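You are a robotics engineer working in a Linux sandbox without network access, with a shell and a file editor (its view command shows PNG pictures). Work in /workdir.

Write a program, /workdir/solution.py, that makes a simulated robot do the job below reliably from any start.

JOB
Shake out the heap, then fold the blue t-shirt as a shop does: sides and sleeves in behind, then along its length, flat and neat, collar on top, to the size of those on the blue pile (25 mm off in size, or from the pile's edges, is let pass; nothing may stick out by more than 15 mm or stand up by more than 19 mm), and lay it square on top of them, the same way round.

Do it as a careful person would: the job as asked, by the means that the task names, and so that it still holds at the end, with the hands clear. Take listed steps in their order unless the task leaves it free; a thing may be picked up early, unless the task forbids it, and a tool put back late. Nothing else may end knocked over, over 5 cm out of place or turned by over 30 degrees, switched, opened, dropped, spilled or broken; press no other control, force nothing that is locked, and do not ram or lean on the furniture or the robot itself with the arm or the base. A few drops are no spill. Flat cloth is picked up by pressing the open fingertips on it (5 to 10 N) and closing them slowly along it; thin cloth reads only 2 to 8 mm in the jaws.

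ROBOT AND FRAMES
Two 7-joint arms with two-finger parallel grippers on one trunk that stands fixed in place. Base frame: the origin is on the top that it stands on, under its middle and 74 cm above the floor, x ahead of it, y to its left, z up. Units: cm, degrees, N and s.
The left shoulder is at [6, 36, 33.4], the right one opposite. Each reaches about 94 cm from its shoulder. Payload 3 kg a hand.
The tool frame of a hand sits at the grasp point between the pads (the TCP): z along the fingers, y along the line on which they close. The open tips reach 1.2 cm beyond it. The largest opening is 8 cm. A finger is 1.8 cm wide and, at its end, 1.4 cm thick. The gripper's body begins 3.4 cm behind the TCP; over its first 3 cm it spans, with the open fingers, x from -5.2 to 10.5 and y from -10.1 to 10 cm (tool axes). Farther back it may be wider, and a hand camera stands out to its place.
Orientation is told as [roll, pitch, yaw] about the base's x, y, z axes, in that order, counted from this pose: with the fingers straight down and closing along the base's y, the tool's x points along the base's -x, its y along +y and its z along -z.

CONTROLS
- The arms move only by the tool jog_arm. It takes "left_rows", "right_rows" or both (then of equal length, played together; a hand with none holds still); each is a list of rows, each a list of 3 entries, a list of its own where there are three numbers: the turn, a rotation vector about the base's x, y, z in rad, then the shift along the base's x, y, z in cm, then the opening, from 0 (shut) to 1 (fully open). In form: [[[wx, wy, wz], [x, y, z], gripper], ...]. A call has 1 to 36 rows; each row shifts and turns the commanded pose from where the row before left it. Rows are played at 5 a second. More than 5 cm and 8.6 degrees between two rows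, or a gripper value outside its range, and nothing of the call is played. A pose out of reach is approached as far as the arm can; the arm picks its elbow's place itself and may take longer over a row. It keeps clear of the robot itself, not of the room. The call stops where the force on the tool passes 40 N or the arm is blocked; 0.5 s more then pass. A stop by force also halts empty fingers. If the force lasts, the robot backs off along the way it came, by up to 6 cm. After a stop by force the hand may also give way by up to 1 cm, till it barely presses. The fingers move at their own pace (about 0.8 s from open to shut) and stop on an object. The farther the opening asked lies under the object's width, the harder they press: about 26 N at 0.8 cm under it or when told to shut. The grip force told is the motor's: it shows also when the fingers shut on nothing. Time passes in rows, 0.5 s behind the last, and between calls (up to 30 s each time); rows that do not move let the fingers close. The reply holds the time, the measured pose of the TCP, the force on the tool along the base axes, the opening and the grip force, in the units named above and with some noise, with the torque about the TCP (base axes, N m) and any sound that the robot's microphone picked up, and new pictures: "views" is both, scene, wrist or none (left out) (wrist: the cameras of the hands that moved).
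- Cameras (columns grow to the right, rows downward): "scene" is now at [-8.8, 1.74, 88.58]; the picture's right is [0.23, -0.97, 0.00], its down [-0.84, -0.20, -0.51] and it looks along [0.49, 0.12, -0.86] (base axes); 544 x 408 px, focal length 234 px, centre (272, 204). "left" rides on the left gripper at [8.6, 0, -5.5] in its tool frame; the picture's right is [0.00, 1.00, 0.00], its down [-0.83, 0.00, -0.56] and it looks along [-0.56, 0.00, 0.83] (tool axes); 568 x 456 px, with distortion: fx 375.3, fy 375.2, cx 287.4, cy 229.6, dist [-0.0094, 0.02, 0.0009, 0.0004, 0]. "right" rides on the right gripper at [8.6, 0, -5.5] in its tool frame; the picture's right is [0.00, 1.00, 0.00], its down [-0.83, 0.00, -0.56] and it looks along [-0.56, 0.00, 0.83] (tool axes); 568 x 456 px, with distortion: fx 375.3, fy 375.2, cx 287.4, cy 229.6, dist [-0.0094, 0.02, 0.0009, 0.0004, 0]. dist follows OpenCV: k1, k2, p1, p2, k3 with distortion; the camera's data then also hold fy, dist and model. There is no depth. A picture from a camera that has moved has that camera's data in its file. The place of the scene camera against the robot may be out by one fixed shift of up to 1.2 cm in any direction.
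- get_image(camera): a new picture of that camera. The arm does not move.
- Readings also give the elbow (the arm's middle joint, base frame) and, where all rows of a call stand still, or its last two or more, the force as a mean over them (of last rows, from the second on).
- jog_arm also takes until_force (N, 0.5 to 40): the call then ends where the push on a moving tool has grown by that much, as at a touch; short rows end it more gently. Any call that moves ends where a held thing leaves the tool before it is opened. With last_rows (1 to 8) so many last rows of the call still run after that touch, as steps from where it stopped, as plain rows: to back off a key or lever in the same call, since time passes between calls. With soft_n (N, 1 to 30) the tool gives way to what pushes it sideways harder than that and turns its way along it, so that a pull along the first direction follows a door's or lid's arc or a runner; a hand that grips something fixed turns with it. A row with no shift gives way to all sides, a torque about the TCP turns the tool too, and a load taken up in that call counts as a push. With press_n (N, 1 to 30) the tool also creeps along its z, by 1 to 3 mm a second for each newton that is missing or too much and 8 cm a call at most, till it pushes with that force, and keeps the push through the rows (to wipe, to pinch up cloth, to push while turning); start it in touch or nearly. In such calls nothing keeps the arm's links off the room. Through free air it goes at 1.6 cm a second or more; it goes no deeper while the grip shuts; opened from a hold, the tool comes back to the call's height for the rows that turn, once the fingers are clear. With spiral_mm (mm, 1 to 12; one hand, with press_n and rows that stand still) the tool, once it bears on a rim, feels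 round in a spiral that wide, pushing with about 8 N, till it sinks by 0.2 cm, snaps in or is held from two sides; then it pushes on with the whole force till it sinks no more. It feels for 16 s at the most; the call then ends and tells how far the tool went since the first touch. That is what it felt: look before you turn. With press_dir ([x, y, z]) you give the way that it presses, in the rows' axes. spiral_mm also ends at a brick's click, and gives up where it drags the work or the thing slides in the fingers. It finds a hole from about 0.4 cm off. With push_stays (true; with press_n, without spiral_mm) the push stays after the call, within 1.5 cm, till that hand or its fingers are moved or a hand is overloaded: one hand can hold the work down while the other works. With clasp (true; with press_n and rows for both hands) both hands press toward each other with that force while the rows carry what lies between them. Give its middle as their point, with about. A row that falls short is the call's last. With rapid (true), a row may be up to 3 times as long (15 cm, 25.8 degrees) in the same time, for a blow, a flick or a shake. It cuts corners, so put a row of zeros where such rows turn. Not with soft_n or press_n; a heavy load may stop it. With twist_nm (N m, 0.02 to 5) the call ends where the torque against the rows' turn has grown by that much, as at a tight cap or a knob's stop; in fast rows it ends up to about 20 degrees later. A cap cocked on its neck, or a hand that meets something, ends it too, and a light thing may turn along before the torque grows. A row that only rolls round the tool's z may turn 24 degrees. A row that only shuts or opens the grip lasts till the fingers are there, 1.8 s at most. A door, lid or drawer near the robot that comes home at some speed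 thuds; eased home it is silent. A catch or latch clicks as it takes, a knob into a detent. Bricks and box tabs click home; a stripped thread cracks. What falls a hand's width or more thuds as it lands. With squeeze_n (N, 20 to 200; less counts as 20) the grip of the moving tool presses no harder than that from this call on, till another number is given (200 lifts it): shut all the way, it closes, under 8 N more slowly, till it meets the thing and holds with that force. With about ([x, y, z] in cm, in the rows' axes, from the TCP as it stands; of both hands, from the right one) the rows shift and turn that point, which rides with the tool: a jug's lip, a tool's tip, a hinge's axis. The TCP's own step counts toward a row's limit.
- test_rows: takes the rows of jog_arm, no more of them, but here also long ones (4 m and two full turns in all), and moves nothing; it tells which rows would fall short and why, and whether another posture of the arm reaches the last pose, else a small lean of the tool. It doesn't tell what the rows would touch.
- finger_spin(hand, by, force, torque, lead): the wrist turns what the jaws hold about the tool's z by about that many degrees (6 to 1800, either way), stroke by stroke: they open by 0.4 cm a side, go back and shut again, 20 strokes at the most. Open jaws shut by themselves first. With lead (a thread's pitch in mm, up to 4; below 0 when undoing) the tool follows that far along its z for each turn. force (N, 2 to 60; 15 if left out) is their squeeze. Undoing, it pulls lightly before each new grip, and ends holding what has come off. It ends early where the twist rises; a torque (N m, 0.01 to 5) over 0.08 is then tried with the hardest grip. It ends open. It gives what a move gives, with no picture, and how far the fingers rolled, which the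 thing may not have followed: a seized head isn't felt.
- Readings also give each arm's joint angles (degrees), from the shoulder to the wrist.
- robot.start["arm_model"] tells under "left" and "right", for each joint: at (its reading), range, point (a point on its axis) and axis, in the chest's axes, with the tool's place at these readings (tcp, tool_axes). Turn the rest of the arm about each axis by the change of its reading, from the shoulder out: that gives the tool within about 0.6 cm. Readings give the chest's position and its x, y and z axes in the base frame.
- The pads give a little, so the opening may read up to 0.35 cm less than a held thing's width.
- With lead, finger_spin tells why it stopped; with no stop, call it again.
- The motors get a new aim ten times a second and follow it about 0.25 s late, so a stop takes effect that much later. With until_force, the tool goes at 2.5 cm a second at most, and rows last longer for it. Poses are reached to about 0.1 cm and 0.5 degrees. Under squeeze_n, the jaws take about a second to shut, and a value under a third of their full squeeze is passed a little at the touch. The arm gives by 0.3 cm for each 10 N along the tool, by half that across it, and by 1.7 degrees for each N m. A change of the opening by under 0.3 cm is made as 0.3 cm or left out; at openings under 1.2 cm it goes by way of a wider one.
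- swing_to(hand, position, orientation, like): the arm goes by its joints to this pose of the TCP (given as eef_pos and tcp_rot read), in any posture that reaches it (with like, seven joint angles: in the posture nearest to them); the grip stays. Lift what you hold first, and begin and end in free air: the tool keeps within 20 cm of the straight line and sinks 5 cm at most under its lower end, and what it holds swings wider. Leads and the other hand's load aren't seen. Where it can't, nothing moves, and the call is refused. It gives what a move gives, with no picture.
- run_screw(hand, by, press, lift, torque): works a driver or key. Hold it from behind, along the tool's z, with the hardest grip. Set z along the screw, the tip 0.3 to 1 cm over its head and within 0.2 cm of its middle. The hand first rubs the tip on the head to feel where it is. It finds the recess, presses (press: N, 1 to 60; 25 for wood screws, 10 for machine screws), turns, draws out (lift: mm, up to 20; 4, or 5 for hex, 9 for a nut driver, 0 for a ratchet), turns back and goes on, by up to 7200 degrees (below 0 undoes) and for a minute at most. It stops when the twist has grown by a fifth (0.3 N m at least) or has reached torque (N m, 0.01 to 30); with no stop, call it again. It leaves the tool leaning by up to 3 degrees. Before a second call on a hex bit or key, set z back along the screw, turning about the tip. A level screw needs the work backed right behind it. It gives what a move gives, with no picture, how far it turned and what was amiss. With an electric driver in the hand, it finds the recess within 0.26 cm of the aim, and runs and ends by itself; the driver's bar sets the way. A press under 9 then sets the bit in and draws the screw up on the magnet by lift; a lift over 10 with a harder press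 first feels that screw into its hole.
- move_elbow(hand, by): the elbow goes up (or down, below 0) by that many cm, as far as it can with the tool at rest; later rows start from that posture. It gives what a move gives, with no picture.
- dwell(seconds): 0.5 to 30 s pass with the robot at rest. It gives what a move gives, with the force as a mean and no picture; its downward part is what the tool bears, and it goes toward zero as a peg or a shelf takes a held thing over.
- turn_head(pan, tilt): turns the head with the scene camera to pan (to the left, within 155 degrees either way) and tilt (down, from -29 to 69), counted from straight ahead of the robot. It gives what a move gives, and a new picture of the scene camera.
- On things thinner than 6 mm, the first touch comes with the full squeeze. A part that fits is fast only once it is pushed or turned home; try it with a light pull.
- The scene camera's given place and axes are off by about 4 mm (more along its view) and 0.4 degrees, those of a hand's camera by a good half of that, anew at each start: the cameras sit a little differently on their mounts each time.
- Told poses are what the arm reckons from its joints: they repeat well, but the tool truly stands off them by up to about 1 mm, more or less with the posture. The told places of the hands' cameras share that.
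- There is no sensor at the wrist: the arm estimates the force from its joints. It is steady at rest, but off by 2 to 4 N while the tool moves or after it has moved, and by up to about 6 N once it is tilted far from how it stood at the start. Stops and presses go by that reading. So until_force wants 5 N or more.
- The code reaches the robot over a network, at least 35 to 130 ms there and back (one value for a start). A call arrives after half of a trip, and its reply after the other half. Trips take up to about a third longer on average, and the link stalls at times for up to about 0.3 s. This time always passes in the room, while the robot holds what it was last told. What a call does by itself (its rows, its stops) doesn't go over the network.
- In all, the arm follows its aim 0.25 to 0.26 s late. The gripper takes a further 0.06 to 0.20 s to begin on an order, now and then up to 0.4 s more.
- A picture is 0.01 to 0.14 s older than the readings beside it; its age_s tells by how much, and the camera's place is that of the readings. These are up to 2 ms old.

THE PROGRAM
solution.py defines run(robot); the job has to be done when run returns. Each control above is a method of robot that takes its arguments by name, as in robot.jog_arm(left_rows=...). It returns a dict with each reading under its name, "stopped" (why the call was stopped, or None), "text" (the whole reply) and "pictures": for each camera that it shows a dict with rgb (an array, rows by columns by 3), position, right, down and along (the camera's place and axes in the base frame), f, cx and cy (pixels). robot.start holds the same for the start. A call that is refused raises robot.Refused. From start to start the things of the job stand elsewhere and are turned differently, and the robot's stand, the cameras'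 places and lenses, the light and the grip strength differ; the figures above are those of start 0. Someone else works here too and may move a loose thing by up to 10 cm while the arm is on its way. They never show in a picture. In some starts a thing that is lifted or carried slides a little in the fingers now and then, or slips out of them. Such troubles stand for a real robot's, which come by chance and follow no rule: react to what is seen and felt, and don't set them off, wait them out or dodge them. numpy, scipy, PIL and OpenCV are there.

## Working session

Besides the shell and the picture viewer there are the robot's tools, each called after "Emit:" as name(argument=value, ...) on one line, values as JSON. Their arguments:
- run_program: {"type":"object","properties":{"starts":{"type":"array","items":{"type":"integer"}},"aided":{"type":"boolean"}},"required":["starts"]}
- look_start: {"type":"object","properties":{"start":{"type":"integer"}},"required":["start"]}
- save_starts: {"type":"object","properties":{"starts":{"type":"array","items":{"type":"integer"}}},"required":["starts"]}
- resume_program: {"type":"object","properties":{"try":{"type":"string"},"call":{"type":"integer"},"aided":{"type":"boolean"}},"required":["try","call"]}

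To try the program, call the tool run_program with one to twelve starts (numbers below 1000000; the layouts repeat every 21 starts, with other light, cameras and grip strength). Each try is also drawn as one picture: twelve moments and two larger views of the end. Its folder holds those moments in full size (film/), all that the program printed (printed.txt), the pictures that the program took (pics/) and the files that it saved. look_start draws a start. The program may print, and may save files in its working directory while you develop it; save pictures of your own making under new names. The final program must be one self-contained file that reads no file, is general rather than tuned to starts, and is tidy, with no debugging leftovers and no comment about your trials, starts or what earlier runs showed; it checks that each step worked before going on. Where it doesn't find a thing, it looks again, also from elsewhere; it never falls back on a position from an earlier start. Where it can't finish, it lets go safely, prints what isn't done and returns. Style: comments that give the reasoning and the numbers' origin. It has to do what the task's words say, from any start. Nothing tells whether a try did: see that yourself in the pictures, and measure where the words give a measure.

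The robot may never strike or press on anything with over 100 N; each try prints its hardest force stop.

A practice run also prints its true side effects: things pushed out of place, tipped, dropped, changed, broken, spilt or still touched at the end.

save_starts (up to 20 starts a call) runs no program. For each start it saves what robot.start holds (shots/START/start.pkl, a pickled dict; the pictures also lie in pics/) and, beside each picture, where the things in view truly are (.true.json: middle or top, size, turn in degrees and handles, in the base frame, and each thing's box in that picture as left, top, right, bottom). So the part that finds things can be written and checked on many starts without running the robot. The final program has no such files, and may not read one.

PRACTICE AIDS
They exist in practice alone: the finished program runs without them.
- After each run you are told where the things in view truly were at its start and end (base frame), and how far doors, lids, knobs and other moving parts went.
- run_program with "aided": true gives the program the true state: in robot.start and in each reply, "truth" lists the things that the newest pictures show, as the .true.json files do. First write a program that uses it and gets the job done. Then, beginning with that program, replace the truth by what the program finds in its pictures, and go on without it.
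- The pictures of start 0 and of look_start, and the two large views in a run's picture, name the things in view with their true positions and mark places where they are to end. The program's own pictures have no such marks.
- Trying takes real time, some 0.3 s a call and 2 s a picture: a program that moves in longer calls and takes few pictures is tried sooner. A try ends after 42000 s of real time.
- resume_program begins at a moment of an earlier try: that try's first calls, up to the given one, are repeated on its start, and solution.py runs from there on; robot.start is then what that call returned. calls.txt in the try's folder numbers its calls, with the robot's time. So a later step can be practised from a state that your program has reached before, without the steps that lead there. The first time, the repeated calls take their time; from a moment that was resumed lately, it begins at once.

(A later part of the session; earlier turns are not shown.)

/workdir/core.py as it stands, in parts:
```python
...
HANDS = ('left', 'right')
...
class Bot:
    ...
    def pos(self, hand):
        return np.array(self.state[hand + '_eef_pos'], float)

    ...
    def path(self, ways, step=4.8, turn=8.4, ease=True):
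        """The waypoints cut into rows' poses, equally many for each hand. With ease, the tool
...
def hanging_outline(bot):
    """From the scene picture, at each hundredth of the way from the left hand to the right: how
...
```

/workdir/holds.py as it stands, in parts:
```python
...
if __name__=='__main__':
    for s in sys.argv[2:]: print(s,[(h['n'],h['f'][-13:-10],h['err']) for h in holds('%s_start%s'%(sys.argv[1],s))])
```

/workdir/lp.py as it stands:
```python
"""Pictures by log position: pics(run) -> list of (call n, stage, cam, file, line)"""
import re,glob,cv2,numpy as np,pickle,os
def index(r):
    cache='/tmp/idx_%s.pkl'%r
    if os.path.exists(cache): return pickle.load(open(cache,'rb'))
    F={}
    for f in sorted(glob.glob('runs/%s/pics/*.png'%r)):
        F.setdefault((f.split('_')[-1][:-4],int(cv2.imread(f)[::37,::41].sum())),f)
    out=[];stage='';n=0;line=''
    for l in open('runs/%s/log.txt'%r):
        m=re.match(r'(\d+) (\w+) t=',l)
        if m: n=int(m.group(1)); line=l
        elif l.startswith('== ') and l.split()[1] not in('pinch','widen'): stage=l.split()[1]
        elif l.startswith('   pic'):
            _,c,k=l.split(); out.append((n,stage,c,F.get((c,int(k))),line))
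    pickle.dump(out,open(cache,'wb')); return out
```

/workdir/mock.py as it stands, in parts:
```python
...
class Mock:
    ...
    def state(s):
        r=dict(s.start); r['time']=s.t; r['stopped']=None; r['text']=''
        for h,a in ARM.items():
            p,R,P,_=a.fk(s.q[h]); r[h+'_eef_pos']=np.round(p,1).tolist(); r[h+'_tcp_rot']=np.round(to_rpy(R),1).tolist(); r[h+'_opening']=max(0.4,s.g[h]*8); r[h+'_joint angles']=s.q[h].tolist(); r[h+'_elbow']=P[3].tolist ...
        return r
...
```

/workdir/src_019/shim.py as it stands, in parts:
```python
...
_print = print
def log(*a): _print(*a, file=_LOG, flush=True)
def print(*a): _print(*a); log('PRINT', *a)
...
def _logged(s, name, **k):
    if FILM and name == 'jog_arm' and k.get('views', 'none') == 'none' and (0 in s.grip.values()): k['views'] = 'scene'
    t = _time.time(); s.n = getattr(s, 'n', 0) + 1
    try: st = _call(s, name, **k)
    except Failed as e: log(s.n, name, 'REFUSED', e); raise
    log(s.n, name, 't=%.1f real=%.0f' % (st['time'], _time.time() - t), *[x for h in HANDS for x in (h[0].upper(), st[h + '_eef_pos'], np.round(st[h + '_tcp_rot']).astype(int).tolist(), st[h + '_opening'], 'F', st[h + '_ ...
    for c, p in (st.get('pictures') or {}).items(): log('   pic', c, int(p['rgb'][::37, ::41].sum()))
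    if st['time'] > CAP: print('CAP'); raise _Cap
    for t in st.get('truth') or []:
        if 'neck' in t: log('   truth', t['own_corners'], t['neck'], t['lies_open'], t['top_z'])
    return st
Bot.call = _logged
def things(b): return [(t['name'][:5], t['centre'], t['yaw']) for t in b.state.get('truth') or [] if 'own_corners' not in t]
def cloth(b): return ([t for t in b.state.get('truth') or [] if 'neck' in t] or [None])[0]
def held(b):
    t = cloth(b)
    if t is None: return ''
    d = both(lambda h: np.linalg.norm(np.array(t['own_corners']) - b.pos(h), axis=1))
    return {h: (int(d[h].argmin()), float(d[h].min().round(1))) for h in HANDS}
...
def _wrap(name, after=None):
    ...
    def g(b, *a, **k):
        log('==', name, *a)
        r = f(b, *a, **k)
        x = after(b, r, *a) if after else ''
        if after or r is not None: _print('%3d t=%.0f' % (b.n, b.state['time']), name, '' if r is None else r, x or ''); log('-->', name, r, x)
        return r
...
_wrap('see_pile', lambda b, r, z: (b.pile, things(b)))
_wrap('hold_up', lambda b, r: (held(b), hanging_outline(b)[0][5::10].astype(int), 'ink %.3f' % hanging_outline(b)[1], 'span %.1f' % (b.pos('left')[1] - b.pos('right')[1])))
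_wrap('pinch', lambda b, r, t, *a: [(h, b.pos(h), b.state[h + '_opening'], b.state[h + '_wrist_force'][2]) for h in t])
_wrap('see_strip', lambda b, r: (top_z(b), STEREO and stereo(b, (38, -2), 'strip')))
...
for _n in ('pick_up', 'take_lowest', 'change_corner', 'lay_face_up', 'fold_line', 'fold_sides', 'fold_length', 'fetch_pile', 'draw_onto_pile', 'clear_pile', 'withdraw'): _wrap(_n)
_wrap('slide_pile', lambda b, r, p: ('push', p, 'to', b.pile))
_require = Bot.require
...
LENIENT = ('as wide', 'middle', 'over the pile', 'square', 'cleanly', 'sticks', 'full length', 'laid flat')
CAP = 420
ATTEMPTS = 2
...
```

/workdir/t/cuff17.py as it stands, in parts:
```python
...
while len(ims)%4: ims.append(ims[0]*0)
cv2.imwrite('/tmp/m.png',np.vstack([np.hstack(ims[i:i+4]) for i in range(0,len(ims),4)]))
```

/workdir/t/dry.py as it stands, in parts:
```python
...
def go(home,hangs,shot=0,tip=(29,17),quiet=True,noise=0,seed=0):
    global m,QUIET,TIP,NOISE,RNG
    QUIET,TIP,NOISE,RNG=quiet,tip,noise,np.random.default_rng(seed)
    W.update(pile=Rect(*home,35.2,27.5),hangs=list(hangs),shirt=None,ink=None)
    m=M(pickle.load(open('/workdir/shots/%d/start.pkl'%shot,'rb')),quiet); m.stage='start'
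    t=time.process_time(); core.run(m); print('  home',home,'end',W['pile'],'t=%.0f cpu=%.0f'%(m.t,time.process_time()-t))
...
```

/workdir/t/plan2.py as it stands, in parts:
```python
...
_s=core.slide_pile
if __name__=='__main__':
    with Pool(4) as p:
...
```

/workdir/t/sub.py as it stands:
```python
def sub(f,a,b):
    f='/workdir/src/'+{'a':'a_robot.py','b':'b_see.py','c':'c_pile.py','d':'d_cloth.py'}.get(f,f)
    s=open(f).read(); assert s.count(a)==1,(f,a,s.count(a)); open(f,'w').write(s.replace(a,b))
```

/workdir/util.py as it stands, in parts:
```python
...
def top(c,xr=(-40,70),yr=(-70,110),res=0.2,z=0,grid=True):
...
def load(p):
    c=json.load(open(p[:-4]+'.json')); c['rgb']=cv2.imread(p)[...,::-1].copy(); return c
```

```bash
cd /workdir; python3 - <<'E'
import json,glob
for s in range(20):
    out={}
    for f in sorted(glob.glob('shots/%d/pics/*.true.json'%s)):
        for t in json.load(open(f))['things']:
            if 'own_corners' not in t: out[t['name']+str(t['centre'][2])]=(t['name'][:10],t['centre'],t.get('yaw'))
    print(s,list(out.values()))
E
grep -h find_pile runs/01[4789]_start*/printed.txt | cut -c1-70 | awk '{print $4,$5,$6}' | sort | uniq | head -50
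```

```text
0 []
1 []
2 []
3 []
4 []
5 []
6 []
7 []
8 []
9 []
10 []
11 []
12 []
13 []
14 []
15 []
16 []
17 []
18 []
19 []
Rect(32.2 59.8 a=14.2
Rect(32.2 61.7 a=9.0
Rect(32.3 61.4 a=8.8
Rect(32.4 59.7 a=14.3
Rect(32.4 59.8 a=14.2
Rect(32.4 61.7 a=9.3
Rect(32.6 62.5 a=-12.3
Rect(32.6 62.5 a=-12.5
Rect(32.6 62.6 a=-12.1
Rect(33.3 59.4 a=6.9
Rect(33.4 59.5 a=7.3
Rect(33.6 56.3 a=-5.9
Rect(33.6 56.4 a=-5.6
Rect(33.6 58.9 a=-4.1
Rect(33.6 58.9 a=-4.8
Rect(33.6 59.0 a=-4.4
Rect(33.7 56.3 a=-5.5
Rect(33.9 57.1 a=3.7
Rect(34.5 57.1 a=2.6
Rect(34.7 57.1 a=2.6
Rect(34.8 62.3 a=5.0
Rect(34.9 48.6 a=-1.1
Rect(35.1 48.6 a=-1.1
Rect(35.1 62.1 a=4.9
Rect(35.2 48.4 a=-1.1
Rect(35.2 62.1 a=5.0
Rect(35.3 51.6 a=1.3
Rect(35.3 51.7 a=1.7
Rect(35.3 59.9 a=1.2
Rect(35.3 59.9 a=1.3
Rect(35.3 60.0 a=2.0
Rect(35.4 51.8 a=2.0
```

```bash
cd /workdir; awk '/^== draw_onto_pile/,/^== clear_pile/' runs/018_start0/log.txt | grep -v "pic " | cut -c1-230 | head -60; sed -i 's/^CAP = 420/CAP = 470/' src/shim.py; python3 - <<'E'
import json,glob
for f in sorted(glob.glob('runs/018_start0/pics/09*true.json'))[:2]: print(f,open(f).read())
E
ls runs/018_start0
```

```text
== draw_onto_pile Rect(41.5 -19.6 a=94.0 31.2x26.8)
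70 jog_arm t=213.8 real=2 L [52.41, 8.7, 23.97] [0, -12, -176] 5.19 F [0.4, 0.5, 0.0] E [20, 34, 63] R [28.77, -21.14, 24.08] [13, -17, -177] 5.19 F [0.6, 1.5, -1.2] E [-1, -40, 65] 
   truth [[48.1, -17.3, 0.2], [31.2, -14.4, 0.1], [47.6, -22.3, 2.0], [40.1, -24.0, 0.6]] [37.0, -33.7, 0.2] 0.25 5.5
71 swing_to t=215.9 real=1 L [52.42, 8.7, 23.91] [0, -12, -176] 5.19 F [-0.8, 2.1, -0.6] E [18, 30, 63] R [28.79, -21.17, 24.08] [13, -17, -178] 5.19 F [0.6, 1.5, -1.3] E [-1, -40, 65] 
   truth [[48.1, -17.3, 0.2], [31.2, -14.4, 0.1], [47.6, -22.3, 2.0], [40.1, -24.0, 0.6]] [37.0, -33.7, 0.2] 0.25 5.5
72 jog_arm t=217.6 real=1 L [52.33, -5.31, 16.09] [0, -12, -176] 5.19 F [2.0, 1.3, 0.8] E [24, 23, 57] R [28.78, -6.93, 15.94] [0, 5, -176] 5.19 F [-0.3, 3.0, -1.8] E [5, -34, 66] 
   truth [[48.1, -17.3, 0.2], [31.2, -14.4, 0.1], [47.6, -22.3, 2.0], [40.1, -24.0, 0.6]] [37.0, -33.7, 0.2] 0.25 5.5
== pinch {'left': (array([52.3, -5.3,  1.6]), array([[ 1. ,  0.1, -0.2],
       [ 0.1, -1. , -0. ],
       [-0.2,  0. , -1. ]])), 'right': (array([28.8, -7. ,  1.6]), array([[ 1. ,  0.1,  0.1],
       [ 0.1, -1. ,  0. ],
       [ 0.1,  0. , -1. ]]))} 0.65
73 jog_arm t=219.6 real=1 L [52.34, -5.44, 8.68] [0, -12, -176] 5.19 F [-0.5, 2.8, 2.6] E [26, 21, 54] R [28.74, -6.99, 8.67] [0, 5, -176] 5.19 F [-0.2, 3.4, -1.1] E [14, -29, 64] 
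   truth [[48.1, -17.3, 0.2], [31.2, -14.4, 0.1], [47.6, -22.3, 2.0], [40.1, -24.0, 0.6]] [37.0, -33.7, 0.2] 0.25 5.5
74 jog_arm t=228.6 real=225 L [52.36, -5.37, 2.11] [0, -12, -176] 0.81 F [-0.8, 2.1, 8.5] E [29, 20, 50] R [28.84, -6.96, 2.04] [0, 5, -176] 0.78 F [1.3, 1.4, 12.1] E [20, -23, 60] 
   truth [[48.0, -16.9, 0.1], [31.2, -14.1, 0.1], [47.9, -21.7, 2.2], [40.2, -23.6, 0.8]] [37.0, -33.0, 0.2] 0.24 4.8
--> pinch None [('left', array([52.4, -5.4,  2.1]), 0.81, 8.5), ('right', array([28.8, -7. ,  2. ]), 0.78, 12.1)]
75 jog_arm t=230.2 real=34 L [44.98, 0.65, 16.57] [0, -12, 178] 0.7 F [-0.9, 0.3, -0.6] E [19, 27, 62] R [20.35, 1.4, 16.66] [0, 5, 178] 0.75 F [3.0, 2.1, -1.4] E [4, -31, 66] 
   truth [[40.1, -3.6, 0.2], [22.5, -1.4, 0.1], [39.3, -8.5, 1.7], [32.1, -11.2, 0.5]] [28.6, -21.5, 0.2] 0.2 18.3
76 jog_arm t=233.6 real=77 L [46.4, 34.42, 7.84] [-15, -12, 180] 0.7 F [-0.9, 0.3, 2.0] E [21, 34, 62] R [21.88, 33.62, 9.37] [-13, 5, 177] 0.72 F [2.5, 1.7, -3.1] E [19, -11, 50] 
   truth [[39.8, 10.1, 5.5], [23.1, 6.5, 5.8], [40.8, 16.9, 5.7], [32.2, 12.3, 6.0]] [28.5, 3.3, 4.8] 0.28 10.8
77 jog_arm t=235.7 real=48 L [46.39, 34.73, 8.83] [-15, -12, 180] 4.0 F [1.5, 1.8, 0.5] E [20, 34, 63] R [21.77, 33.95, 10.44] [-13, 5, 177] 4.03 F [2.0, 1.4, -3.8] E [19, -12, 51] stopped in row 4 (left hand): the arm was blocked
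   truth [[39.8, 10.1, 5.5], [23.1, 6.5, 5.8], [40.8, 16.9, 5.7], [32.2, 12.2, 5.9]] [28.5, 3.3, 4.8] 0.3 8.7
PRINT Attempt 1 failed: stopped in row 4 (left hand): the arm was blocked (arm near the other arm); the commanded pose is now the measured one
== withdraw
78 jog_arm t=236.5 real=17 L [46.42, 34.72, 8.79] [-15, -12, 180] 4.0 F [1.6, 2.0, 0.6] E [20, 34, 63] R [21.78, 33.84, 10.19] [-13, 5, 177] 4.03 F [2.4, 1.7, -4.4] E [19, -12, 51] 
   truth [[39.8, 10.1, 5.5], [23.1, 6.5, 5.8], [40.8, 16.9, 5.7], [32.2, 12.2, 5.9]] [28.5, 3.3, 4.8] 0.3 8.7
79 jog_arm t=237.7 real=28 L [46.42, 34.73, 8.79] [-15, -12, 180] 8.0 F [1.9, 2.4, 0.8] E [20, 34, 63] R [21.78, 33.84, 10.18] [-13, 5, 177] 8.0 F [2.4, 1.6, -4.3] E [19, -12, 51] 
   truth [[39.8, 10.1, 5.5], [23.1, 6.5, 5.8], [40.8, 16.9, 5.7], [32.2, 12.2, 5.9]] [28.5, 3.3, 4.8] 0.3 8.8
80 jog_arm t=239.3 real=22 L [46.34, 34.74, 21.98] [-15, -12, 180] 8.0 F [-0.2, 1.4, 1.4] E [10, 36, 66] R [21.85, 33.76, 22.0] [-13, 5, 177] 8.0 F [0.2, 1.1, -1.5] E [18, -15, 56] 
   truth [[39.8, 10.1, 5.5], [23.1, 6.5, 5.8], [40.8, 16.9, 5.7], [32.2, 12.2, 5.9]] [28.5, 3.3, 4.8] 0.3 8.9
81 swing_to t=244.4 real=3 L [53.13, 16.31, 36.16] [0, 0, 0] 8.0 F [0.3, 2.5, 2.2] E [10, 34, 66] R [21.84, 33.77, 21.99] [-13, 5, 177] 8.0 F [0.3, 1.1, -1.5] E [18, -15, 56] 
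   truth [[39.8, 10.1, 5.5], [23.1, 6.5, 5.8], [40.8, 16.9, 5.7], [32.2, 12.2, 5.9]] [28.5, 3.3, 4.8] 0.3 8.9
82 swing_to t=248.1 real=2 L [53.12, 16.3, 36.15] [0, 0, 0] 8.0 F [0.4, 2.4, 2.3] E [10, 34, 66] R [50.37, -29.58, 34.35] [0, 0, 0] 8.0 F [2.2, 3.2, -1.4] E [4, -36, 66] 
   truth [[39.8, 10.1, 5.5], [23.1, 6.5, 5.8], [40.8, 16.9, 5.7], [32.2, 12.2, 5.9]] [28.5, 3.3, 4.8] 0.3 8.9
== clear_pile
calls.txt
film
film.png
log.txt
pics
printed.txt
solution.py
```

```bash
cd /workdir; python3 - <<'E'
import sys; sys.path.insert(0,'t')
from sub import sub
sub('shim.py',"log('   truth', t['own_corners'], t['neck'], t['lies_open'], t['top_z'])","log('   truth', t['own_corners'], t['neck'], t['lies_open'], t['top_z'], t['corners'], t['centre'])")
sub('shim.py',"def things(b): return [(t['name'][:5], t['centre'], t['yaw'])","def things(b): return [(t['name'][:5], *t['centre'][:2], t['yaw'])")
sub('shim.py',"_wrap('pinch', lambda b, r, t, *a: [(h, b.pos(h), b.state[h + '_opening'], b.state[h + '_wrist_force'][2]) for h in t])",
"_wrap('pinch', lambda b, r, t, *a: ' '.join('%s %s %s %s' % (h[0], b.pos(h), b.state[h + '_opening'], b.state[h + '_wrist_force'][2]) for h in t))\n_wrap('pinch_through', lambda b, r, *a: [b.state[h + '_opening'] for h in HANDS])")
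sub('shim.py',"_wrap('hold_up', lambda b, r: (held(b), hanging_outline(b)[0][5::10].astype(int), 'ink %.3f' % hanging_outline(b)[1], 'span %.1f' % (b.pos('left')[1] - b.pos('right')[1])))","_wrap('hold_up', lambda b, r: held(b))")
sub('shim.py',"_wrap('slide_pile', lambda b, r, p: ('push', p, 'to', b.pile))","_wrap('slide_pile', lambda b, r, p: (p, b.pile))")
sub('shim.py',"        if after or r is not None: _print(","        if name in ('see_pile', 'slide_pile', 'widen', 'pinch', 'find_pile', 'hold_up'): log('-->', name, r, x)\n        elif after or r is not None: _print(")
E
sed -i 's/before(.fold_sides.,lambda b:S(box(Rect((38,-6),90,58,30))/before("fold_sides",lambda b:S(box(Rect((42,-6),90,58,30))/' t/dry.py t/dry_s.py
./mk src/shim.py; cd t; python3 -c "from dry_s import *; go(((35.1,51.9),1.7),['diagonal','side'],noise=0.4)" 2>&1 | cut -c1-200
```

```text
 27 t=69 fold_line {'left': array([47.3, 22.8]), 'right': array([ 34.8, -34.8])} 
 31 t=76 pinch_through 0 [0.4, 0.4]
 38 t=92 see_strip (Rect(39.9 -24.7 a=89.6 34.3x26.5), array([ 2.4, -0.1])) ('top_z None', None)
 51 t=115 pinch_through 4 [0.4, 0.4]
 58 t=128 see_packet Rect(40.1 -25.4 a=90.0 33.2x26.8) top_z None
   push [90.  17.   0.  44.2] -> Rect(28.3 67.4 a=46.7 35.2x27.5)
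   push [270.   17.   -2.9  22.1] -> Rect(41.2 55.7 a=69.3 35.2x27.5)
   push [-180.    37.2    7.4   20.7] -> Rect(42.4 18.3 a=89.2 35.2x27.5)
 80 t=179 see_packet Rect(40.1 -25.4 a=90.0 33.2x26.8) top_z None
 94 t=204 pinch_through 4 [0.4, 0.4]
102 t=217 check_stack  ('top_z None', None)
   push [  0.   21.    3.6 -28.4] -> Rect(43.9 39.2 a=60.7 35.2x27.5)
   push [ 90.   21.   -3.6 -44.9] -> Rect(32.8 57.8 a=14.4 35.2x27.5)
   push [-90.    6.1   1.2 -12.7] -> Rect(34.6 51.6 a=1.3 35.2x27.5)
123 t=260 return_pile  ('top_z None', None)
The shirt lies folded on the pile.
  home ((35.1, 51.9), 1.7) end Rect(34.6 51.6 a=1.3 35.2x27.5) t=260 cpu=13
```

```bash
cd /workdir; cp -r src src_020; ./mk src/shim.py; python3 -c "import solution"
```

```text
(no output)
```

Emit:
run_program(starts=[0,3,6,9,11,12,14,15,17,18,19,20], aided=true)

```text
start 0: the program ran to its end; ended at 345 s after 125 calls; force stops 0; side effects: none; picture: runs/020_start0/film.png
truly, at the start (base frame, cm): blue t-shirt middle [43.8, 10.8, 4.4], its own corners (two of the hem, then the upper outer ends) [[42.9, 20.2, 0.4], [45.6, 9.8, 0.2], [31.2, 18.9, 1.2], [49.7, 17.7, 0.1]], the middle of its top edge [40.6, -0.1, 0.5], 12% lying open
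truly, at the end (base frame, cm): blue t-shirt middle [35.6, 58.9, 6.0], its own corners (two of the hem, then the upper outer ends) [[23.3, 53.3, 5.7], [21.2, 66.6, 5.7], [32.2, 54.0, 5.6], [28.4, 60.9, 5.7]], the middle of its top edge [17.8, 58.7, 4.9], 28% lying open; folded blue t-shirt middle [34.5, 59.9, 3.7], turned 90.0 degrees; folded blue t-shirt middle [33.6, 59.5, 1.7], turned 88.0 degrees; shirt board middle [33.9, 58.5, 0.4], turned 97.0 degrees
 28 t=97 fold_line {'left': array([48.8, 20.5]), 'right': array([ 36.5, -36.5])} 
 32 t=112 pinch_through 0 [0.35, 0.32]
 39 t=129 see_strip (Rect(40.2 -22.6 a=89.8 34.3x26.0), array([1.6, 0.2])) ('top_z 3.1', None)
 44 t=142 pinch_through 0 [0.67, 0.64]
 51 t=161 see_packet Rect(40.9 -18.5 a=96.7 31.2x26.7) top_z 5.3
 78 t=233 see_packet Rect(40.9 -18.7 a=95.4 31.3x27.1) top_z 5.3
 87 t=253 pinch_through 1 [0.78, 0.67]
 96 t=271 check_stack  ('top_z 8.6', None)
125 t=345 return_pile  ('top_z 8.8', None)
The shirt lies folded on the pile.

start 3: the program ran to its end; ended at 366 s after 127 calls; force stops 0; side effects: none; picture: runs/020_start3/film.png
truly, at the start (base frame, cm): blue t-shirt middle [43.8, 10.8, 4.4], its own corners (two of the hem, then the upper outer ends) [[42.9, 20.2, 0.4], [45.6, 9.8, 0.2], [31.2, 18.9, 1.2], [49.7, 17.7, 0.1]], the middle of its top edge [40.6, -0.1, 0.5], 12% lying open
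truly, at the end (base frame, cm): blue t-shirt middle [35.9, 52.2, 5.7], its own corners (two of the hem, then the upper outer ends) [[23.0, 44.5, 5.5], [23.9, 66.5, 3.5], [26.0, 53.0, 5.6], [28.2, 56.1, 6.2]], the middle of its top edge [18.3, 54.0, 4.9], 31% lying open; folded blue t-shirt middle [35.5, 52.3, 3.7], turned 93.0 degrees; folded blue t-shirt middle [35.1, 51.6, 1.7], turned 91.0 degrees; shirt board middle [36.3, 52.4, 0.4], turned 104.0 degrees
 28 t=101 fold_line {'left': array([46.5, 23. ]), 'right': array([ 37.8, -35.5])} 
 32 t=115 pinch_through 0 [0.37, 0.3]
 39 t=134 see_strip (Rect(40.7 -22.0 a=91.5 34.6x27.0), array([0. , 0.1])) ('top_z 4.1', None)
 48 t=162 pinch_through 1 [0.7, 0.63]
FLAW the shirt did not fold cleanly along its length
 55 t=180 see_packet Rect(39.9 -16.5 a=102.1 31.1x23.8) top_z 6.9
FLAW the shirt did not fold cleanly along its length
 75 t=236 see_packet Rect(39.6 -17.0 a=101.9 31.2x23.7) top_z 6.9
 85 t=263 pinch_through 1 [0.55, 0.59]
FLAW the shirt sticks out over the pile
 94 t=281 check_stack  ('top_z 8.4', None)
127 t=366 return_pile  ('top_z 8.3', None)
The shirt lies folded on the pile.

start 6: the program ran to its end; ended at 368 s after 129 calls; force stops 0; side effects: none; picture: runs/020_start6/film.png
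truly, at the start (base frame, cm): blue t-shirt middle [39.2, 9.2, 4.4], its own corners (two of the hem, then the upper outer ends) [[40.1, -0.2, 0.4], [37.4, 10.2, 0.2], [51.8, 1.1, 1.2], [33.3, 2.3, 0.1]], the middle of its top edge [42.4, 20.1, 0.5], 12% lying open
truly, at the end (base frame, cm): blue t-shirt middle [35.1, 60.8, 6.0], its own corners (two of the hem, then the upper outer ends) [[21.1, 60.4, 5.3], [20.4, 70.5, 5.6], [31.4, 56.9, 5.7], [28.0, 69.6, 6.5]], the middle of its top edge [17.6, 59.0, 4.9], 26% lying open; folded blue t-shirt middle [34.1, 59.2, 3.7], turned 93.0 degrees; folded blue t-shirt middle [31.4, 58.4, 1.7], turned 93.0 degrees; shirt board middle [30.6, 57.9, 0.4], turned 103.0 degrees
 36 t=134 fold_line {'left': array([47.3, 19.2]), 'right': array([ 36.2, -37. ])} 
 44 t=162 pinch_through 1 [0.38, 0.57]
 51 t=180 see_strip (Rect(41.1 -23.4 a=91.2 34.6x26.0), array([ 1.5, -2.6])) ('top_z 2.6', None)
 56 t=192 pinch_through 0 [0.76, 0.61]
 62 t=210 see_packet Rect(40.8 -20.4 a=90.0 30.8x26.5) top_z 5.4
 89 t=279 see_packet Rect(41.1 -20.2 a=92.4 30.7x26.8) top_z 5.4
 95 t=293 pinch_through 0 [0.68, 1.06]
FLAW the shirt sticks out over the pile
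103 t=309 check_stack  ('top_z 9.8', None)
129 t=368 return_pile  ('top_z 9.6', None)
The shirt lies folded on the pile.

start 9: the program ran to its end; ended at 470 s after 133 calls; force stops 1, the hardest at 60 N; side effects: open day tee is still touched; picture: runs/020_start9/film.png
truly, at the start (base frame, cm): blue t-shirt middle [39.2, 9.2, 4.4], its own corners (two of the hem, then the upper outer ends) [[40.1, -0.2, 0.4], [37.4, 10.2, 0.2], [51.8, 1.1, 1.2], [33.3, 2.3, 0.1]], the middle of its top edge [42.4, 20.1, 0.5], 12% lying open
truly, at the end (base frame, cm): blue t-shirt middle [48.0, -6.5, 47.6], its own corners (two of the hem, then the upper outer ends) [[46.8, 32.3, 59.4], [44.0, -9.9, 53.7], [48.4, -27.7, 17.9], [45.8, -11.8, 40.2]], the middle of its top edge [46.3, -31.9, 56.1], 13% lying open
 36 t=126 fold_line {'left': array([49. , 16.8]), 'right': array([ 39. , -32.8])} 
 40 t=140 pinch_through 0 [0.36, 0.32]
FLAW the hem was not caught by both layers
Attempt 1 failed: the hem was not caught by both layers
Taking hold again: the right hand has no cloth
Taking hold again: the right hand has no cloth
CAP

start 11: the program ran to its end; ended at 415 s after 154 calls; force stops 0; side effects: none; picture: runs/020_start11/film.png
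truly, at the start (base frame, cm): blue t-shirt middle [43.8, 10.8, 4.4], its own corners (two of the hem, then the upper outer ends) [[42.9, 20.2, 0.4], [45.6, 9.8, 0.2], [31.2, 18.9, 1.2], [49.7, 17.7, 0.1]], the middle of its top edge [40.6, -0.1, 0.5], 12% lying open
truly, at the end (base frame, cm): blue t-shirt middle [33.8, 63.3, 5.9], its own corners (two of the hem, then the upper outer ends) [[18.8, 64.7, 5.4], [23.3, 74.7, 5.9], [25.4, 62.7, 5.7], [28.9, 71.0, 5.9]], the middle of its top edge [15.5, 62.7, 4.9], 28% lying open; folded blue t-shirt middle [32.3, 63.1, 3.7], turned 79.0 degrees; folded blue t-shirt middle [31.8, 62.7, 1.7], turned 76.0 degrees; shirt board middle [34.4, 61.3, 0.4], turned 82.0 degrees
 28 t=89 fold_line {'left': array([47., 23.]), 'right': array([ 35.8, -33. ])} 
 32 t=102 pinch_through 0 [0.35, 0.26]
 39 t=119 see_strip (Rect(40.3 -24.3 a=88.6 34.6x26.0), array([ 2.2, -1.7])) ('top_z 2.7', None)
 44 t=133 pinch_through 0 [0.58, 0.61]
 51 t=148 see_packet Rect(40.6 -20.8 a=90.0 31.0x26.8) top_z 5.5
 88 t=246 see_packet Rect(40.5 -20.8 a=90.0 31.0x27.0) top_z 5.5
 94 t=264 pinch_through 0 [0.75, 0.84]
103 t=283 check_stack  ('top_z 8.8', None)
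154 t=414 return_pile  ('top_z 8.7', None)
The shirt lies folded on the pile.

start 12: the program ran to its end; ended at 383 s after 142 calls; force stops 0; side effects: shirt board was pushed out of place; picture: runs/020_start12/film.png
truly, at the start (base frame, cm): blue t-shirt middle [43.8, 10.8, 4.4], its own corners (two of the hem, then the upper outer ends) [[42.9, 20.2, 0.4], [45.6, 9.8, 0.2], [31.2, 18.9, 1.2], [49.7, 17.7, 0.1]], the middle of its top edge [40.6, -0.1, 0.5], 12% lying open
truly, at the end (base frame, cm): blue t-shirt middle [28.8, 62.5, 5.6], its own corners (two of the hem, then the upper outer ends) [[21.1, 47.9, 5.2], [15.3, 72.8, 1.0], [21.5, 61.9, 5.3], [18.7, 61.1, 5.3]], the middle of its top edge [12.3, 60.4, 3.3], 31% lying open; folded blue t-shirt middle [34.3, 60.7, 3.7], turned 96.0 degrees; folded blue t-shirt middle [29.6, 59.8, 1.7], turned 105.0 degrees; shirt board middle [28.6, 57.1, 0.4], turned 112.0 degrees
 28 t=97 fold_line {'left': array([48.5, 20. ]), 'right': array([ 37.8, -34. ])} 
 32 t=110 pinch_through 0 [0.35, 0.25]
FLAW a corner sticks out at the side
 39 t=128 see_strip (Rect(41.7 -21.6 a=90.7 34.4x28.0), array([0.3, 0.4])) ('top_z 3.5', None)
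 48 t=155 pinch_through 1 [0.69, 0.62]
FLAW the shirt did not fold cleanly along its length
 55 t=172 see_packet Rect(42.6 -17.8 a=91.0 31.1x27.8) top_z 6.8
FLAW the shirt did not fold cleanly along its length
 83 t=242 see_packet Rect(42.6 -17.8 a=91.0 31.1x28.3) top_z 6.8
 89 t=259 pinch_through 0 [0.71, 0.83]
FLAW the shirt sticks out over the pile
 97 t=276 check_stack  ('top_z 8.7', None)
142 t=383 return_pile  ('top_z 8.4', None)
The shirt lies folded on the pile.

start 14: the program ran to its end; ended at 318 s after 111 calls; force stops 0; side effects: none; picture: runs/020_start14/film.png
truly, at the start (base frame, cm): blue t-shirt middle [43.8, 10.8, 4.4], its own corners (two of the hem, then the upper outer ends) [[42.9, 20.2, 0.4], [45.6, 9.8, 0.2], [31.2, 18.9, 1.2], [49.7, 17.7, 0.1]], the middle of its top edge [40.6, -0.1, 0.5], 12% lying open
truly, at the end (base frame, cm): blue t-shirt middle [36.9, 52.9, 6.0], its own corners (two of the hem, then the upper outer ends) [[21.9, 49.5, 6.2], [25.1, 63.5, 5.6], [29.5, 51.6, 5.4], [30.3, 58.9, 6.8]], the middle of its top edge [20.5, 56.9, 4.9], 27% lying open; folded blue t-shirt middle [35.6, 50.9, 3.7], turned 91.0 degrees; folded blue t-shirt middle [35.1, 50.4, 1.7], turned 89.0 degrees; shirt board middle [34.7, 50.1, 0.4], turned 96.0 degrees
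 28 t=91 fold_line {'left': array([47.5, 22. ]), 'right': array([ 36.2, -34.2])} 
 32 t=100 pinch_through 0 [0.41, 0.24]
 39 t=118 see_strip (Rect(41.1 -22.8 a=89.0 34.1x27.3), array([ 0.6, -0.6])) ('top_z 3.2', None)
 48 t=150 pinch_through 1 [0.57, 0.45]
 55 t=169 see_packet Rect(42.1 -18.0 a=93.6 30.1x27.3) top_z 6.8
 75 t=224 see_packet Rect(41.5 -17.8 a=95.7 30.1x25.9) top_z 6.8
 81 t=243 pinch_through 0 [0.6, 0.85]
FLAW the shirt sticks out over the pile
 90 t=261 check_stack  ('top_z 9.3', None)
111 t=318 return_pile  ('top_z 9.3', None)
The shirt lies folded on the pile.

start 15: the program ran to its end; ended at 329 s after 114 calls; force stops 0; side effects: none; picture: runs/020_start15/film.png
truly, at the start (base frame, cm): blue t-shirt middle [43.8, 10.8, 4.4], its own corners (two of the hem, then the upper outer ends) [[42.9, 20.2, 0.4], [45.6, 9.8, 0.2], [31.2, 18.9, 1.2], [49.7, 17.7, 0.1]], the middle of its top edge [40.6, -0.1, 0.5], 12% lying open
truly, at the end (base frame, cm): blue t-shirt middle [35.3, 56.5, 5.9], its own corners (two of the hem, then the upper outer ends) [[25.1, 46.9, 5.0], [19.9, 61.4, 5.4], [31.0, 51.4, 5.8], [27.3, 59.9, 5.6]], the middle of its top edge [15.7, 56.1, 4.9], 29% lying open; folded blue t-shirt middle [32.9, 57.3, 3.7], turned 101.0 degrees; folded blue t-shirt middle [32.7, 56.2, 1.7], turned 98.0 degrees; shirt board middle [31.1, 56.2, 0.4], turned 106.0 degrees
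 28 t=88 fold_line {'left': array([47.5, 22. ]), 'right': array([ 37.2, -34.8])} 
 32 t=101 pinch_through 0 [0.38, 0.22]
 39 t=119 see_strip (Rect(40.5 -22.4 a=90.1 34.3x26.5), array([0.6, 0.1])) ('top_z 3.4', None)
 48 t=146 pinch_through 1 [0.58, 0.45]
 55 t=167 see_packet Rect(40.8 -17.7 a=98.4 32.0x25.8) top_z 7.1
 75 t=223 see_packet Rect(40.8 -17.8 a=98.1 32.2x25.7) top_z 7.1
 85 t=256 pinch_through 1 [0.48, 0.61]
 94 t=273 check_stack  ('top_z 9.2', None)
114 t=329 return_pile  ('top_z 9.2', None)
The shirt lies folded on the pile.

start 17: the program ran to its end; ended at 470 s after 163 calls; force stops 0; side effects: none; picture: runs/020_start17/film.png
truly, at the start (base frame, cm): blue t-shirt middle [43.8, 10.8, 4.4], its own corners (two of the hem, then the upper outer ends) [[42.9, 20.2, 0.4], [45.6, 9.8, 0.2], [31.2, 18.9, 1.2], [49.7, 17.7, 0.1]], the middle of its top edge [40.6, -0.1, 0.5], 12% lying open
truly, at the end (base frame, cm): blue t-shirt middle [31.9, 59.0, 5.8], its own corners (two of the hem, then the upper outer ends) [[17.9, 52.4, 5.3], [22.3, 73.4, 5.4], [25.2, 69.0, 5.3], [24.3, 65.5, 5.2]], the middle of its top edge [13.8, 58.6, 4.9], 32% lying open; folded blue t-shirt middle [32.0, 58.2, 3.7], turned 86.0 degrees; folded blue t-shirt middle [31.5, 58.4, 1.7], turned 83.0 degrees
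 27 t=95 fold_line {'left': array([46.5, 23.5]), 'right': array([ 36. , -32.2])} 
 31 t=104 pinch_through 0 [0.35, 0.31]
FLAW the print is not in the middle
 38 t=124 see_strip (Rect(41.2 -21.9 a=91.4 34.4x28.0), array([ 0.1, -4. ])) ('top_z 4.1', None)
 51 t=162 pinch_through 2 [0.7, 0.39]
FLAW the shirt did not fold cleanly along its length
 58 t=179 see_packet Rect(41.6 -15.5 a=95.4 30.2x28.6) top_z 8.9
FLAW the shirt did not fold cleanly along its length
 85 t=253 see_packet Rect(41.5 -15.4 a=97.0 30.3x28.5) top_z 8.9
 98 t=294 pinch_through 2 [0.55, 0.7]
FLAW the shirt sticks out over the pile
106 t=311 check_stack  ('top_z 8.9', None)
CAP

start 18: the program ran to its end; ended at 464 s after 154 calls; force stops 0; side effects: none; picture: runs/020_start18/film.png
truly, at the start (base frame, cm): blue t-shirt middle [39.2, 9.2, 4.4], its own corners (two of the hem, then the upper outer ends) [[40.1, -0.2, 0.4], [37.4, 10.2, 0.2], [51.8, 1.1, 1.2], [33.3, 2.3, 0.1]], the middle of its top edge [42.4, 20.1, 0.5], 12% lying open
truly, at the end (base frame, cm): blue t-shirt middle [49.1, -2.4, 0.2], its own corners (two of the hem, then the upper outer ends) [[45.5, -2.9, 1.4], [59.3, 7.6, -23.5], [42.2, -5.8, 1.0], [26.1, -18.8, 2.0]], the middle of its top edge [56.1, -20.9, 1.1], 28% lying open
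 35 t=121 fold_line {'left': array([46. , 15.8]), 'right': array([ 37.2, -34.5])} 
 43 t=140 pinch_through 1 [0.58, 0.32]
FLAW the hem was not caught by both layers
Attempt 1 failed: the hem was not caught by both layers
Taking hold again: the left hand has no cloth
Taking hold again: a hand did not get where it was sent
Taking hold again: a hand did not get where it was sent
Taking hold again: a hand did not get where it was sent
Taking hold again: the right hand has no cloth
Taking hold again: the right hand has no cloth
Taking hold again: the right hand has no cloth
Taking hold again: a hand did not get where it was sent
Attempt 2 failed: the shirt could not be shaken out
Not done: the shirt is not folded and laid on the pile

start 19: the program ran to its end; ended at 385 s after 142 calls; force stops 0; side effects: none; picture: runs/020_start19/film.png
truly, at the start (base frame, cm): blue t-shirt middle [43.8, 10.8, 4.4], its own corners (two of the hem, then the upper outer ends) [[42.9, 20.2, 0.4], [45.6, 9.8, 0.2], [31.2, 18.9, 1.2], [49.7, 17.7, 0.1]], the middle of its top edge [40.6, -0.1, 0.5], 12% lying open
truly, at the end (base frame, cm): blue t-shirt middle [32.2, 60.7, 5.9], its own corners (two of the hem, then the upper outer ends) [[18.5, 55.4, 5.6], [19.3, 65.4, 5.9], [25.9, 58.5, 6.0], [24.0, 66.0, 6.7]], the middle of its top edge [13.9, 60.6, 4.9], 29% lying open; folded blue t-shirt middle [32.4, 59.2, 3.7], turned 96.0 degrees; folded blue t-shirt middle [31.3, 58.2, 1.7], turned 94.0 degrees; shirt board middle [31.0, 57.8, 0.4], turned 100.0 degrees
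 28 t=96 fold_line {'left': array([48. , 21.5]), 'right': array([ 37. , -34.5])} 
 32 t=106 pinch_through 0 [0.31, 0.32]
 39 t=123 see_strip (Rect(41.4 -22.6 a=90.8 34.4x26.8), array([ 0.4, -1.4])) ('top_z 3.7', None)
 48 t=151 pinch_through 1 [0.53, 0.48]
 55 t=167 see_packet Rect(42.3 -18.0 a=99.3 31.3x26.6) top_z 6.6
 87 t=247 see_packet Rect(42.4 -18.0 a=99.3 31.3x25.6) top_z 6.6
100 t=286 pinch_through 2 [0.48, 0.68]
FLAW the shirt sticks out over the pile
109 t=302 check_stack  ('top_z 8.3', None)
142 t=385 return_pile  ('top_z 8.3', None)
The shirt lies folded on the pile.

start 20: the program ran to its end; ended at 420 s after 157 calls; force stops 0; side effects: none; picture: runs/020_start20/film.png
truly, at the start (base frame, cm): blue t-shirt middle [43.8, 10.8, 4.4], its own corners (two of the hem, then the upper outer ends) [[42.9, 20.2, 0.4], [45.6, 9.8, 0.2], [31.2, 18.9, 1.2], [49.7, 17.7, 0.1]], the middle of its top edge [40.6, -0.1, 0.5], 12% lying open
truly, at the end (base frame, cm): blue t-shirt middle [35.4, 63.9, 5.8], its own corners (two of the hem, then the upper outer ends) [[23.5, 55.1, 5.5], [23.8, 78.2, 3.1], [28.4, 61.6, 5.2], [27.6, 68.9, 6.1]], the middle of its top edge [18.3, 65.7, 4.9], 30% lying open; folded blue t-shirt middle [34.7, 62.2, 3.7], turned 86.0 degrees; folded blue t-shirt middle [34.2, 62.4, 1.7], turned 84.0 degrees; shirt board middle [34.6, 60.5, 0.4], turned 88.0 degrees
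 27 t=99 fold_line {'left': array([48.8, 23.2]), 'right': array([ 37.5, -33.5])} 
 31 t=108 pinch_through 0 [0.37, 0.27]
 38 t=126 see_strip (Rect(41.9 -22.9 a=92.6 34.5x26.8), array([-0.9, -0. ])) ('top_z 4.3', None)
 43 t=138 pinch_through 0 [0.78, 0.48]
 50 t=157 see_packet Rect(41.6 -19.5 a=83.5 34.0x25.4) top_z 5.8
 77 t=225 see_packet Rect(42.9 -19.4 a=90.0 32.8x25.8) top_z 5.8
 84 t=240 pinch_through 0 [0.65, 0.54]
FLAW the shirt sticks out over the pile
 92 t=256 check_stack  ('top_z 9.0', None)
157 t=420 return_pile  ('top_z 9.0', None)
The shirt lies folded on the pile.
```

```bash
cd /workdir; cat > st.py <<'E'
"""stages of a run as top views: st.py RUN starts..."""
import sys,re,cv2,numpy as np
from lp import index
from util import top,load
def campos(f): return np.array(load(f)['position'])
def stage_pics(r):
    I=[x for x in index(r) if x[2]=='left' and x[3]]
    def first(st,k=0):
        L=[x for x in I if x[1]==st]; return L[k][3] if L else None
    pk=[x for x in I if x[1]=='see_packet']
    return dict(lay=first('fold_line'),strip=first('see_strip'),packet=pk[0][3] if pk else None,stack=first('check_stack'),end=I[-1][3] if first('return_pile') or first('check_stack') else None)
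if __name__=='__main__':
  rows=[]
  for s in sys.argv[2:]:
    r='%s_start%s'%(sys.argv[1],s); P=stage_pics(r); row=[]
    for k,xr,yr,z in (('lay',(15,65),(-42,30),.3),('strip',(15,65),(-45,32),1),('packet',(15,65),(-42,6),2),('stack',(17,67),(-3,47),6),('end',None,None,6)):
        if k=='end':
            c=campos(P[k]) if P[k] else [35,60]; xr,yr=(8,58),(c[1]-30,c[1]+16)
        w=len(np.arange(yr[1],yr[0],-.2)); im=top(load(P[k]),xr,yr,.2,z)[:250] if P[k] else np.zeros((250,w,3),np.uint8)
        row.append(im[:,:{'end':230}.get(k,999)])
    im=np.hstack(row); cv2.putText(im,s,(25,240),0,0.8,(0,0,0),2); rows.append(im)
  cv2.imwrite('/tmp/m.png',np.vstack(rows))
E
python3 st.py 020 0 3 6 11 12
```

```text
(no output)
```

View /tmp/m.png

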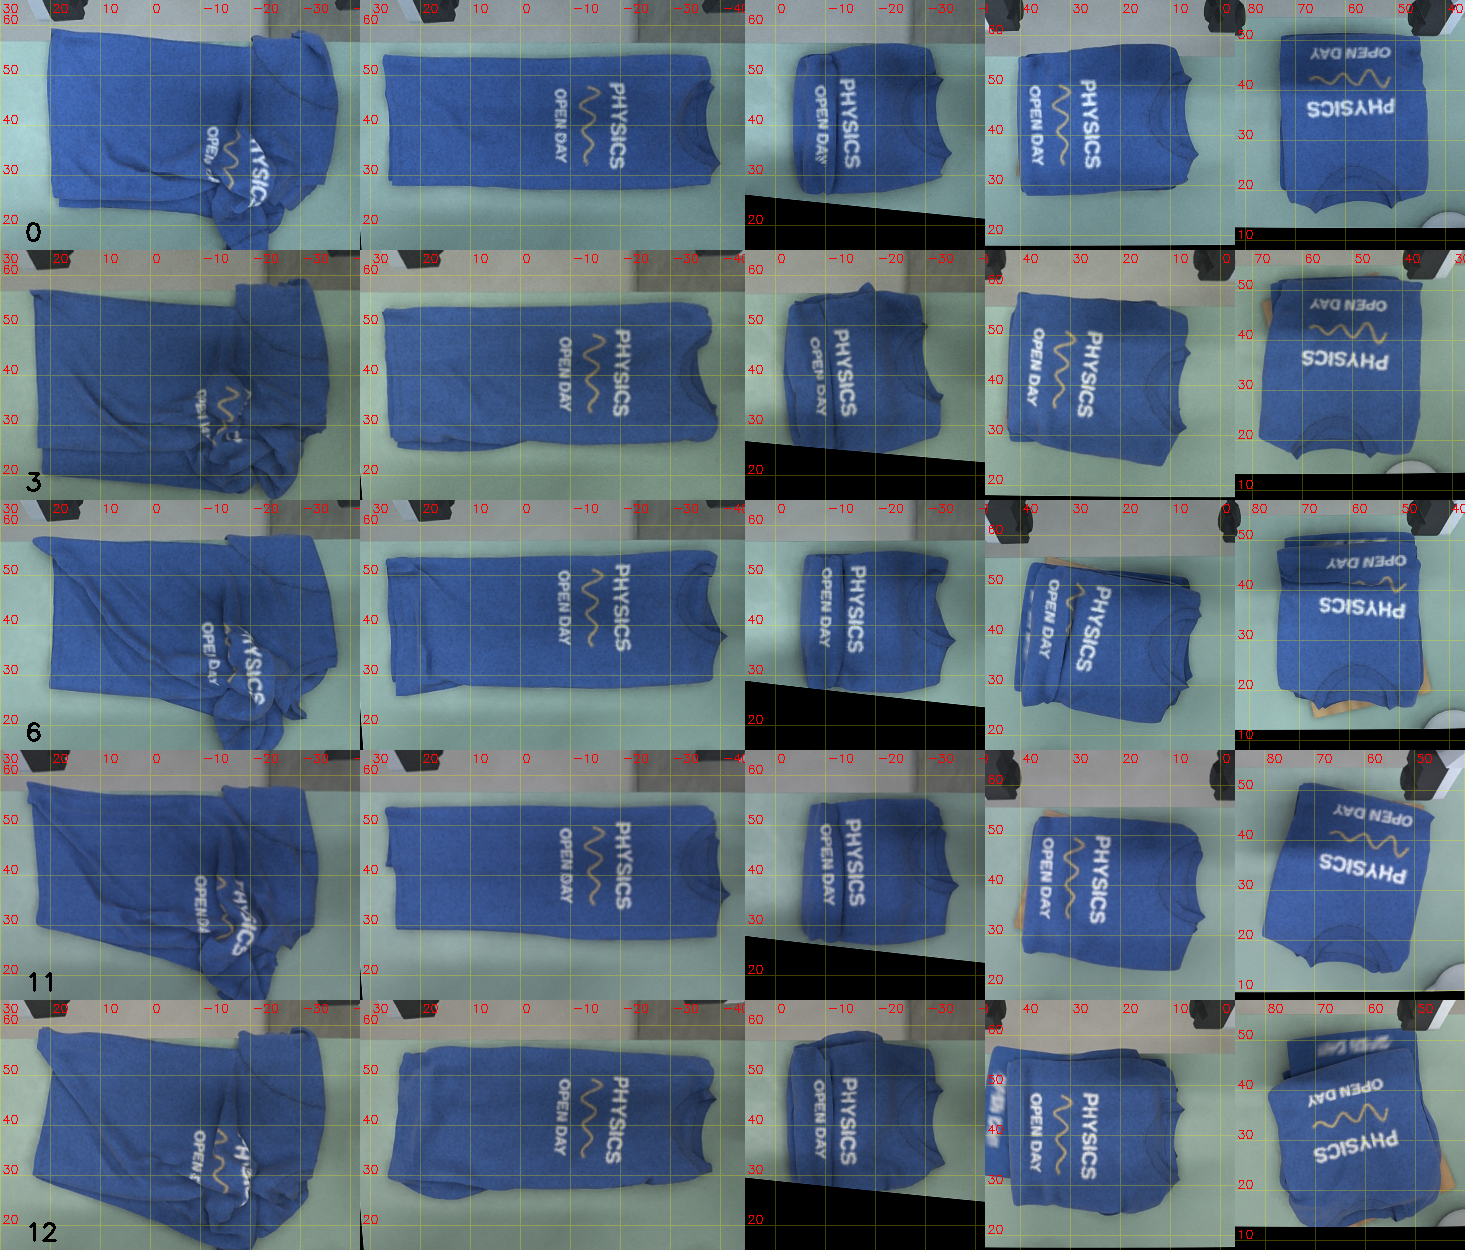

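```bash
cd /workdir; python3 st.py 020 14 15 17 19 20
```

```text
(no output)
```

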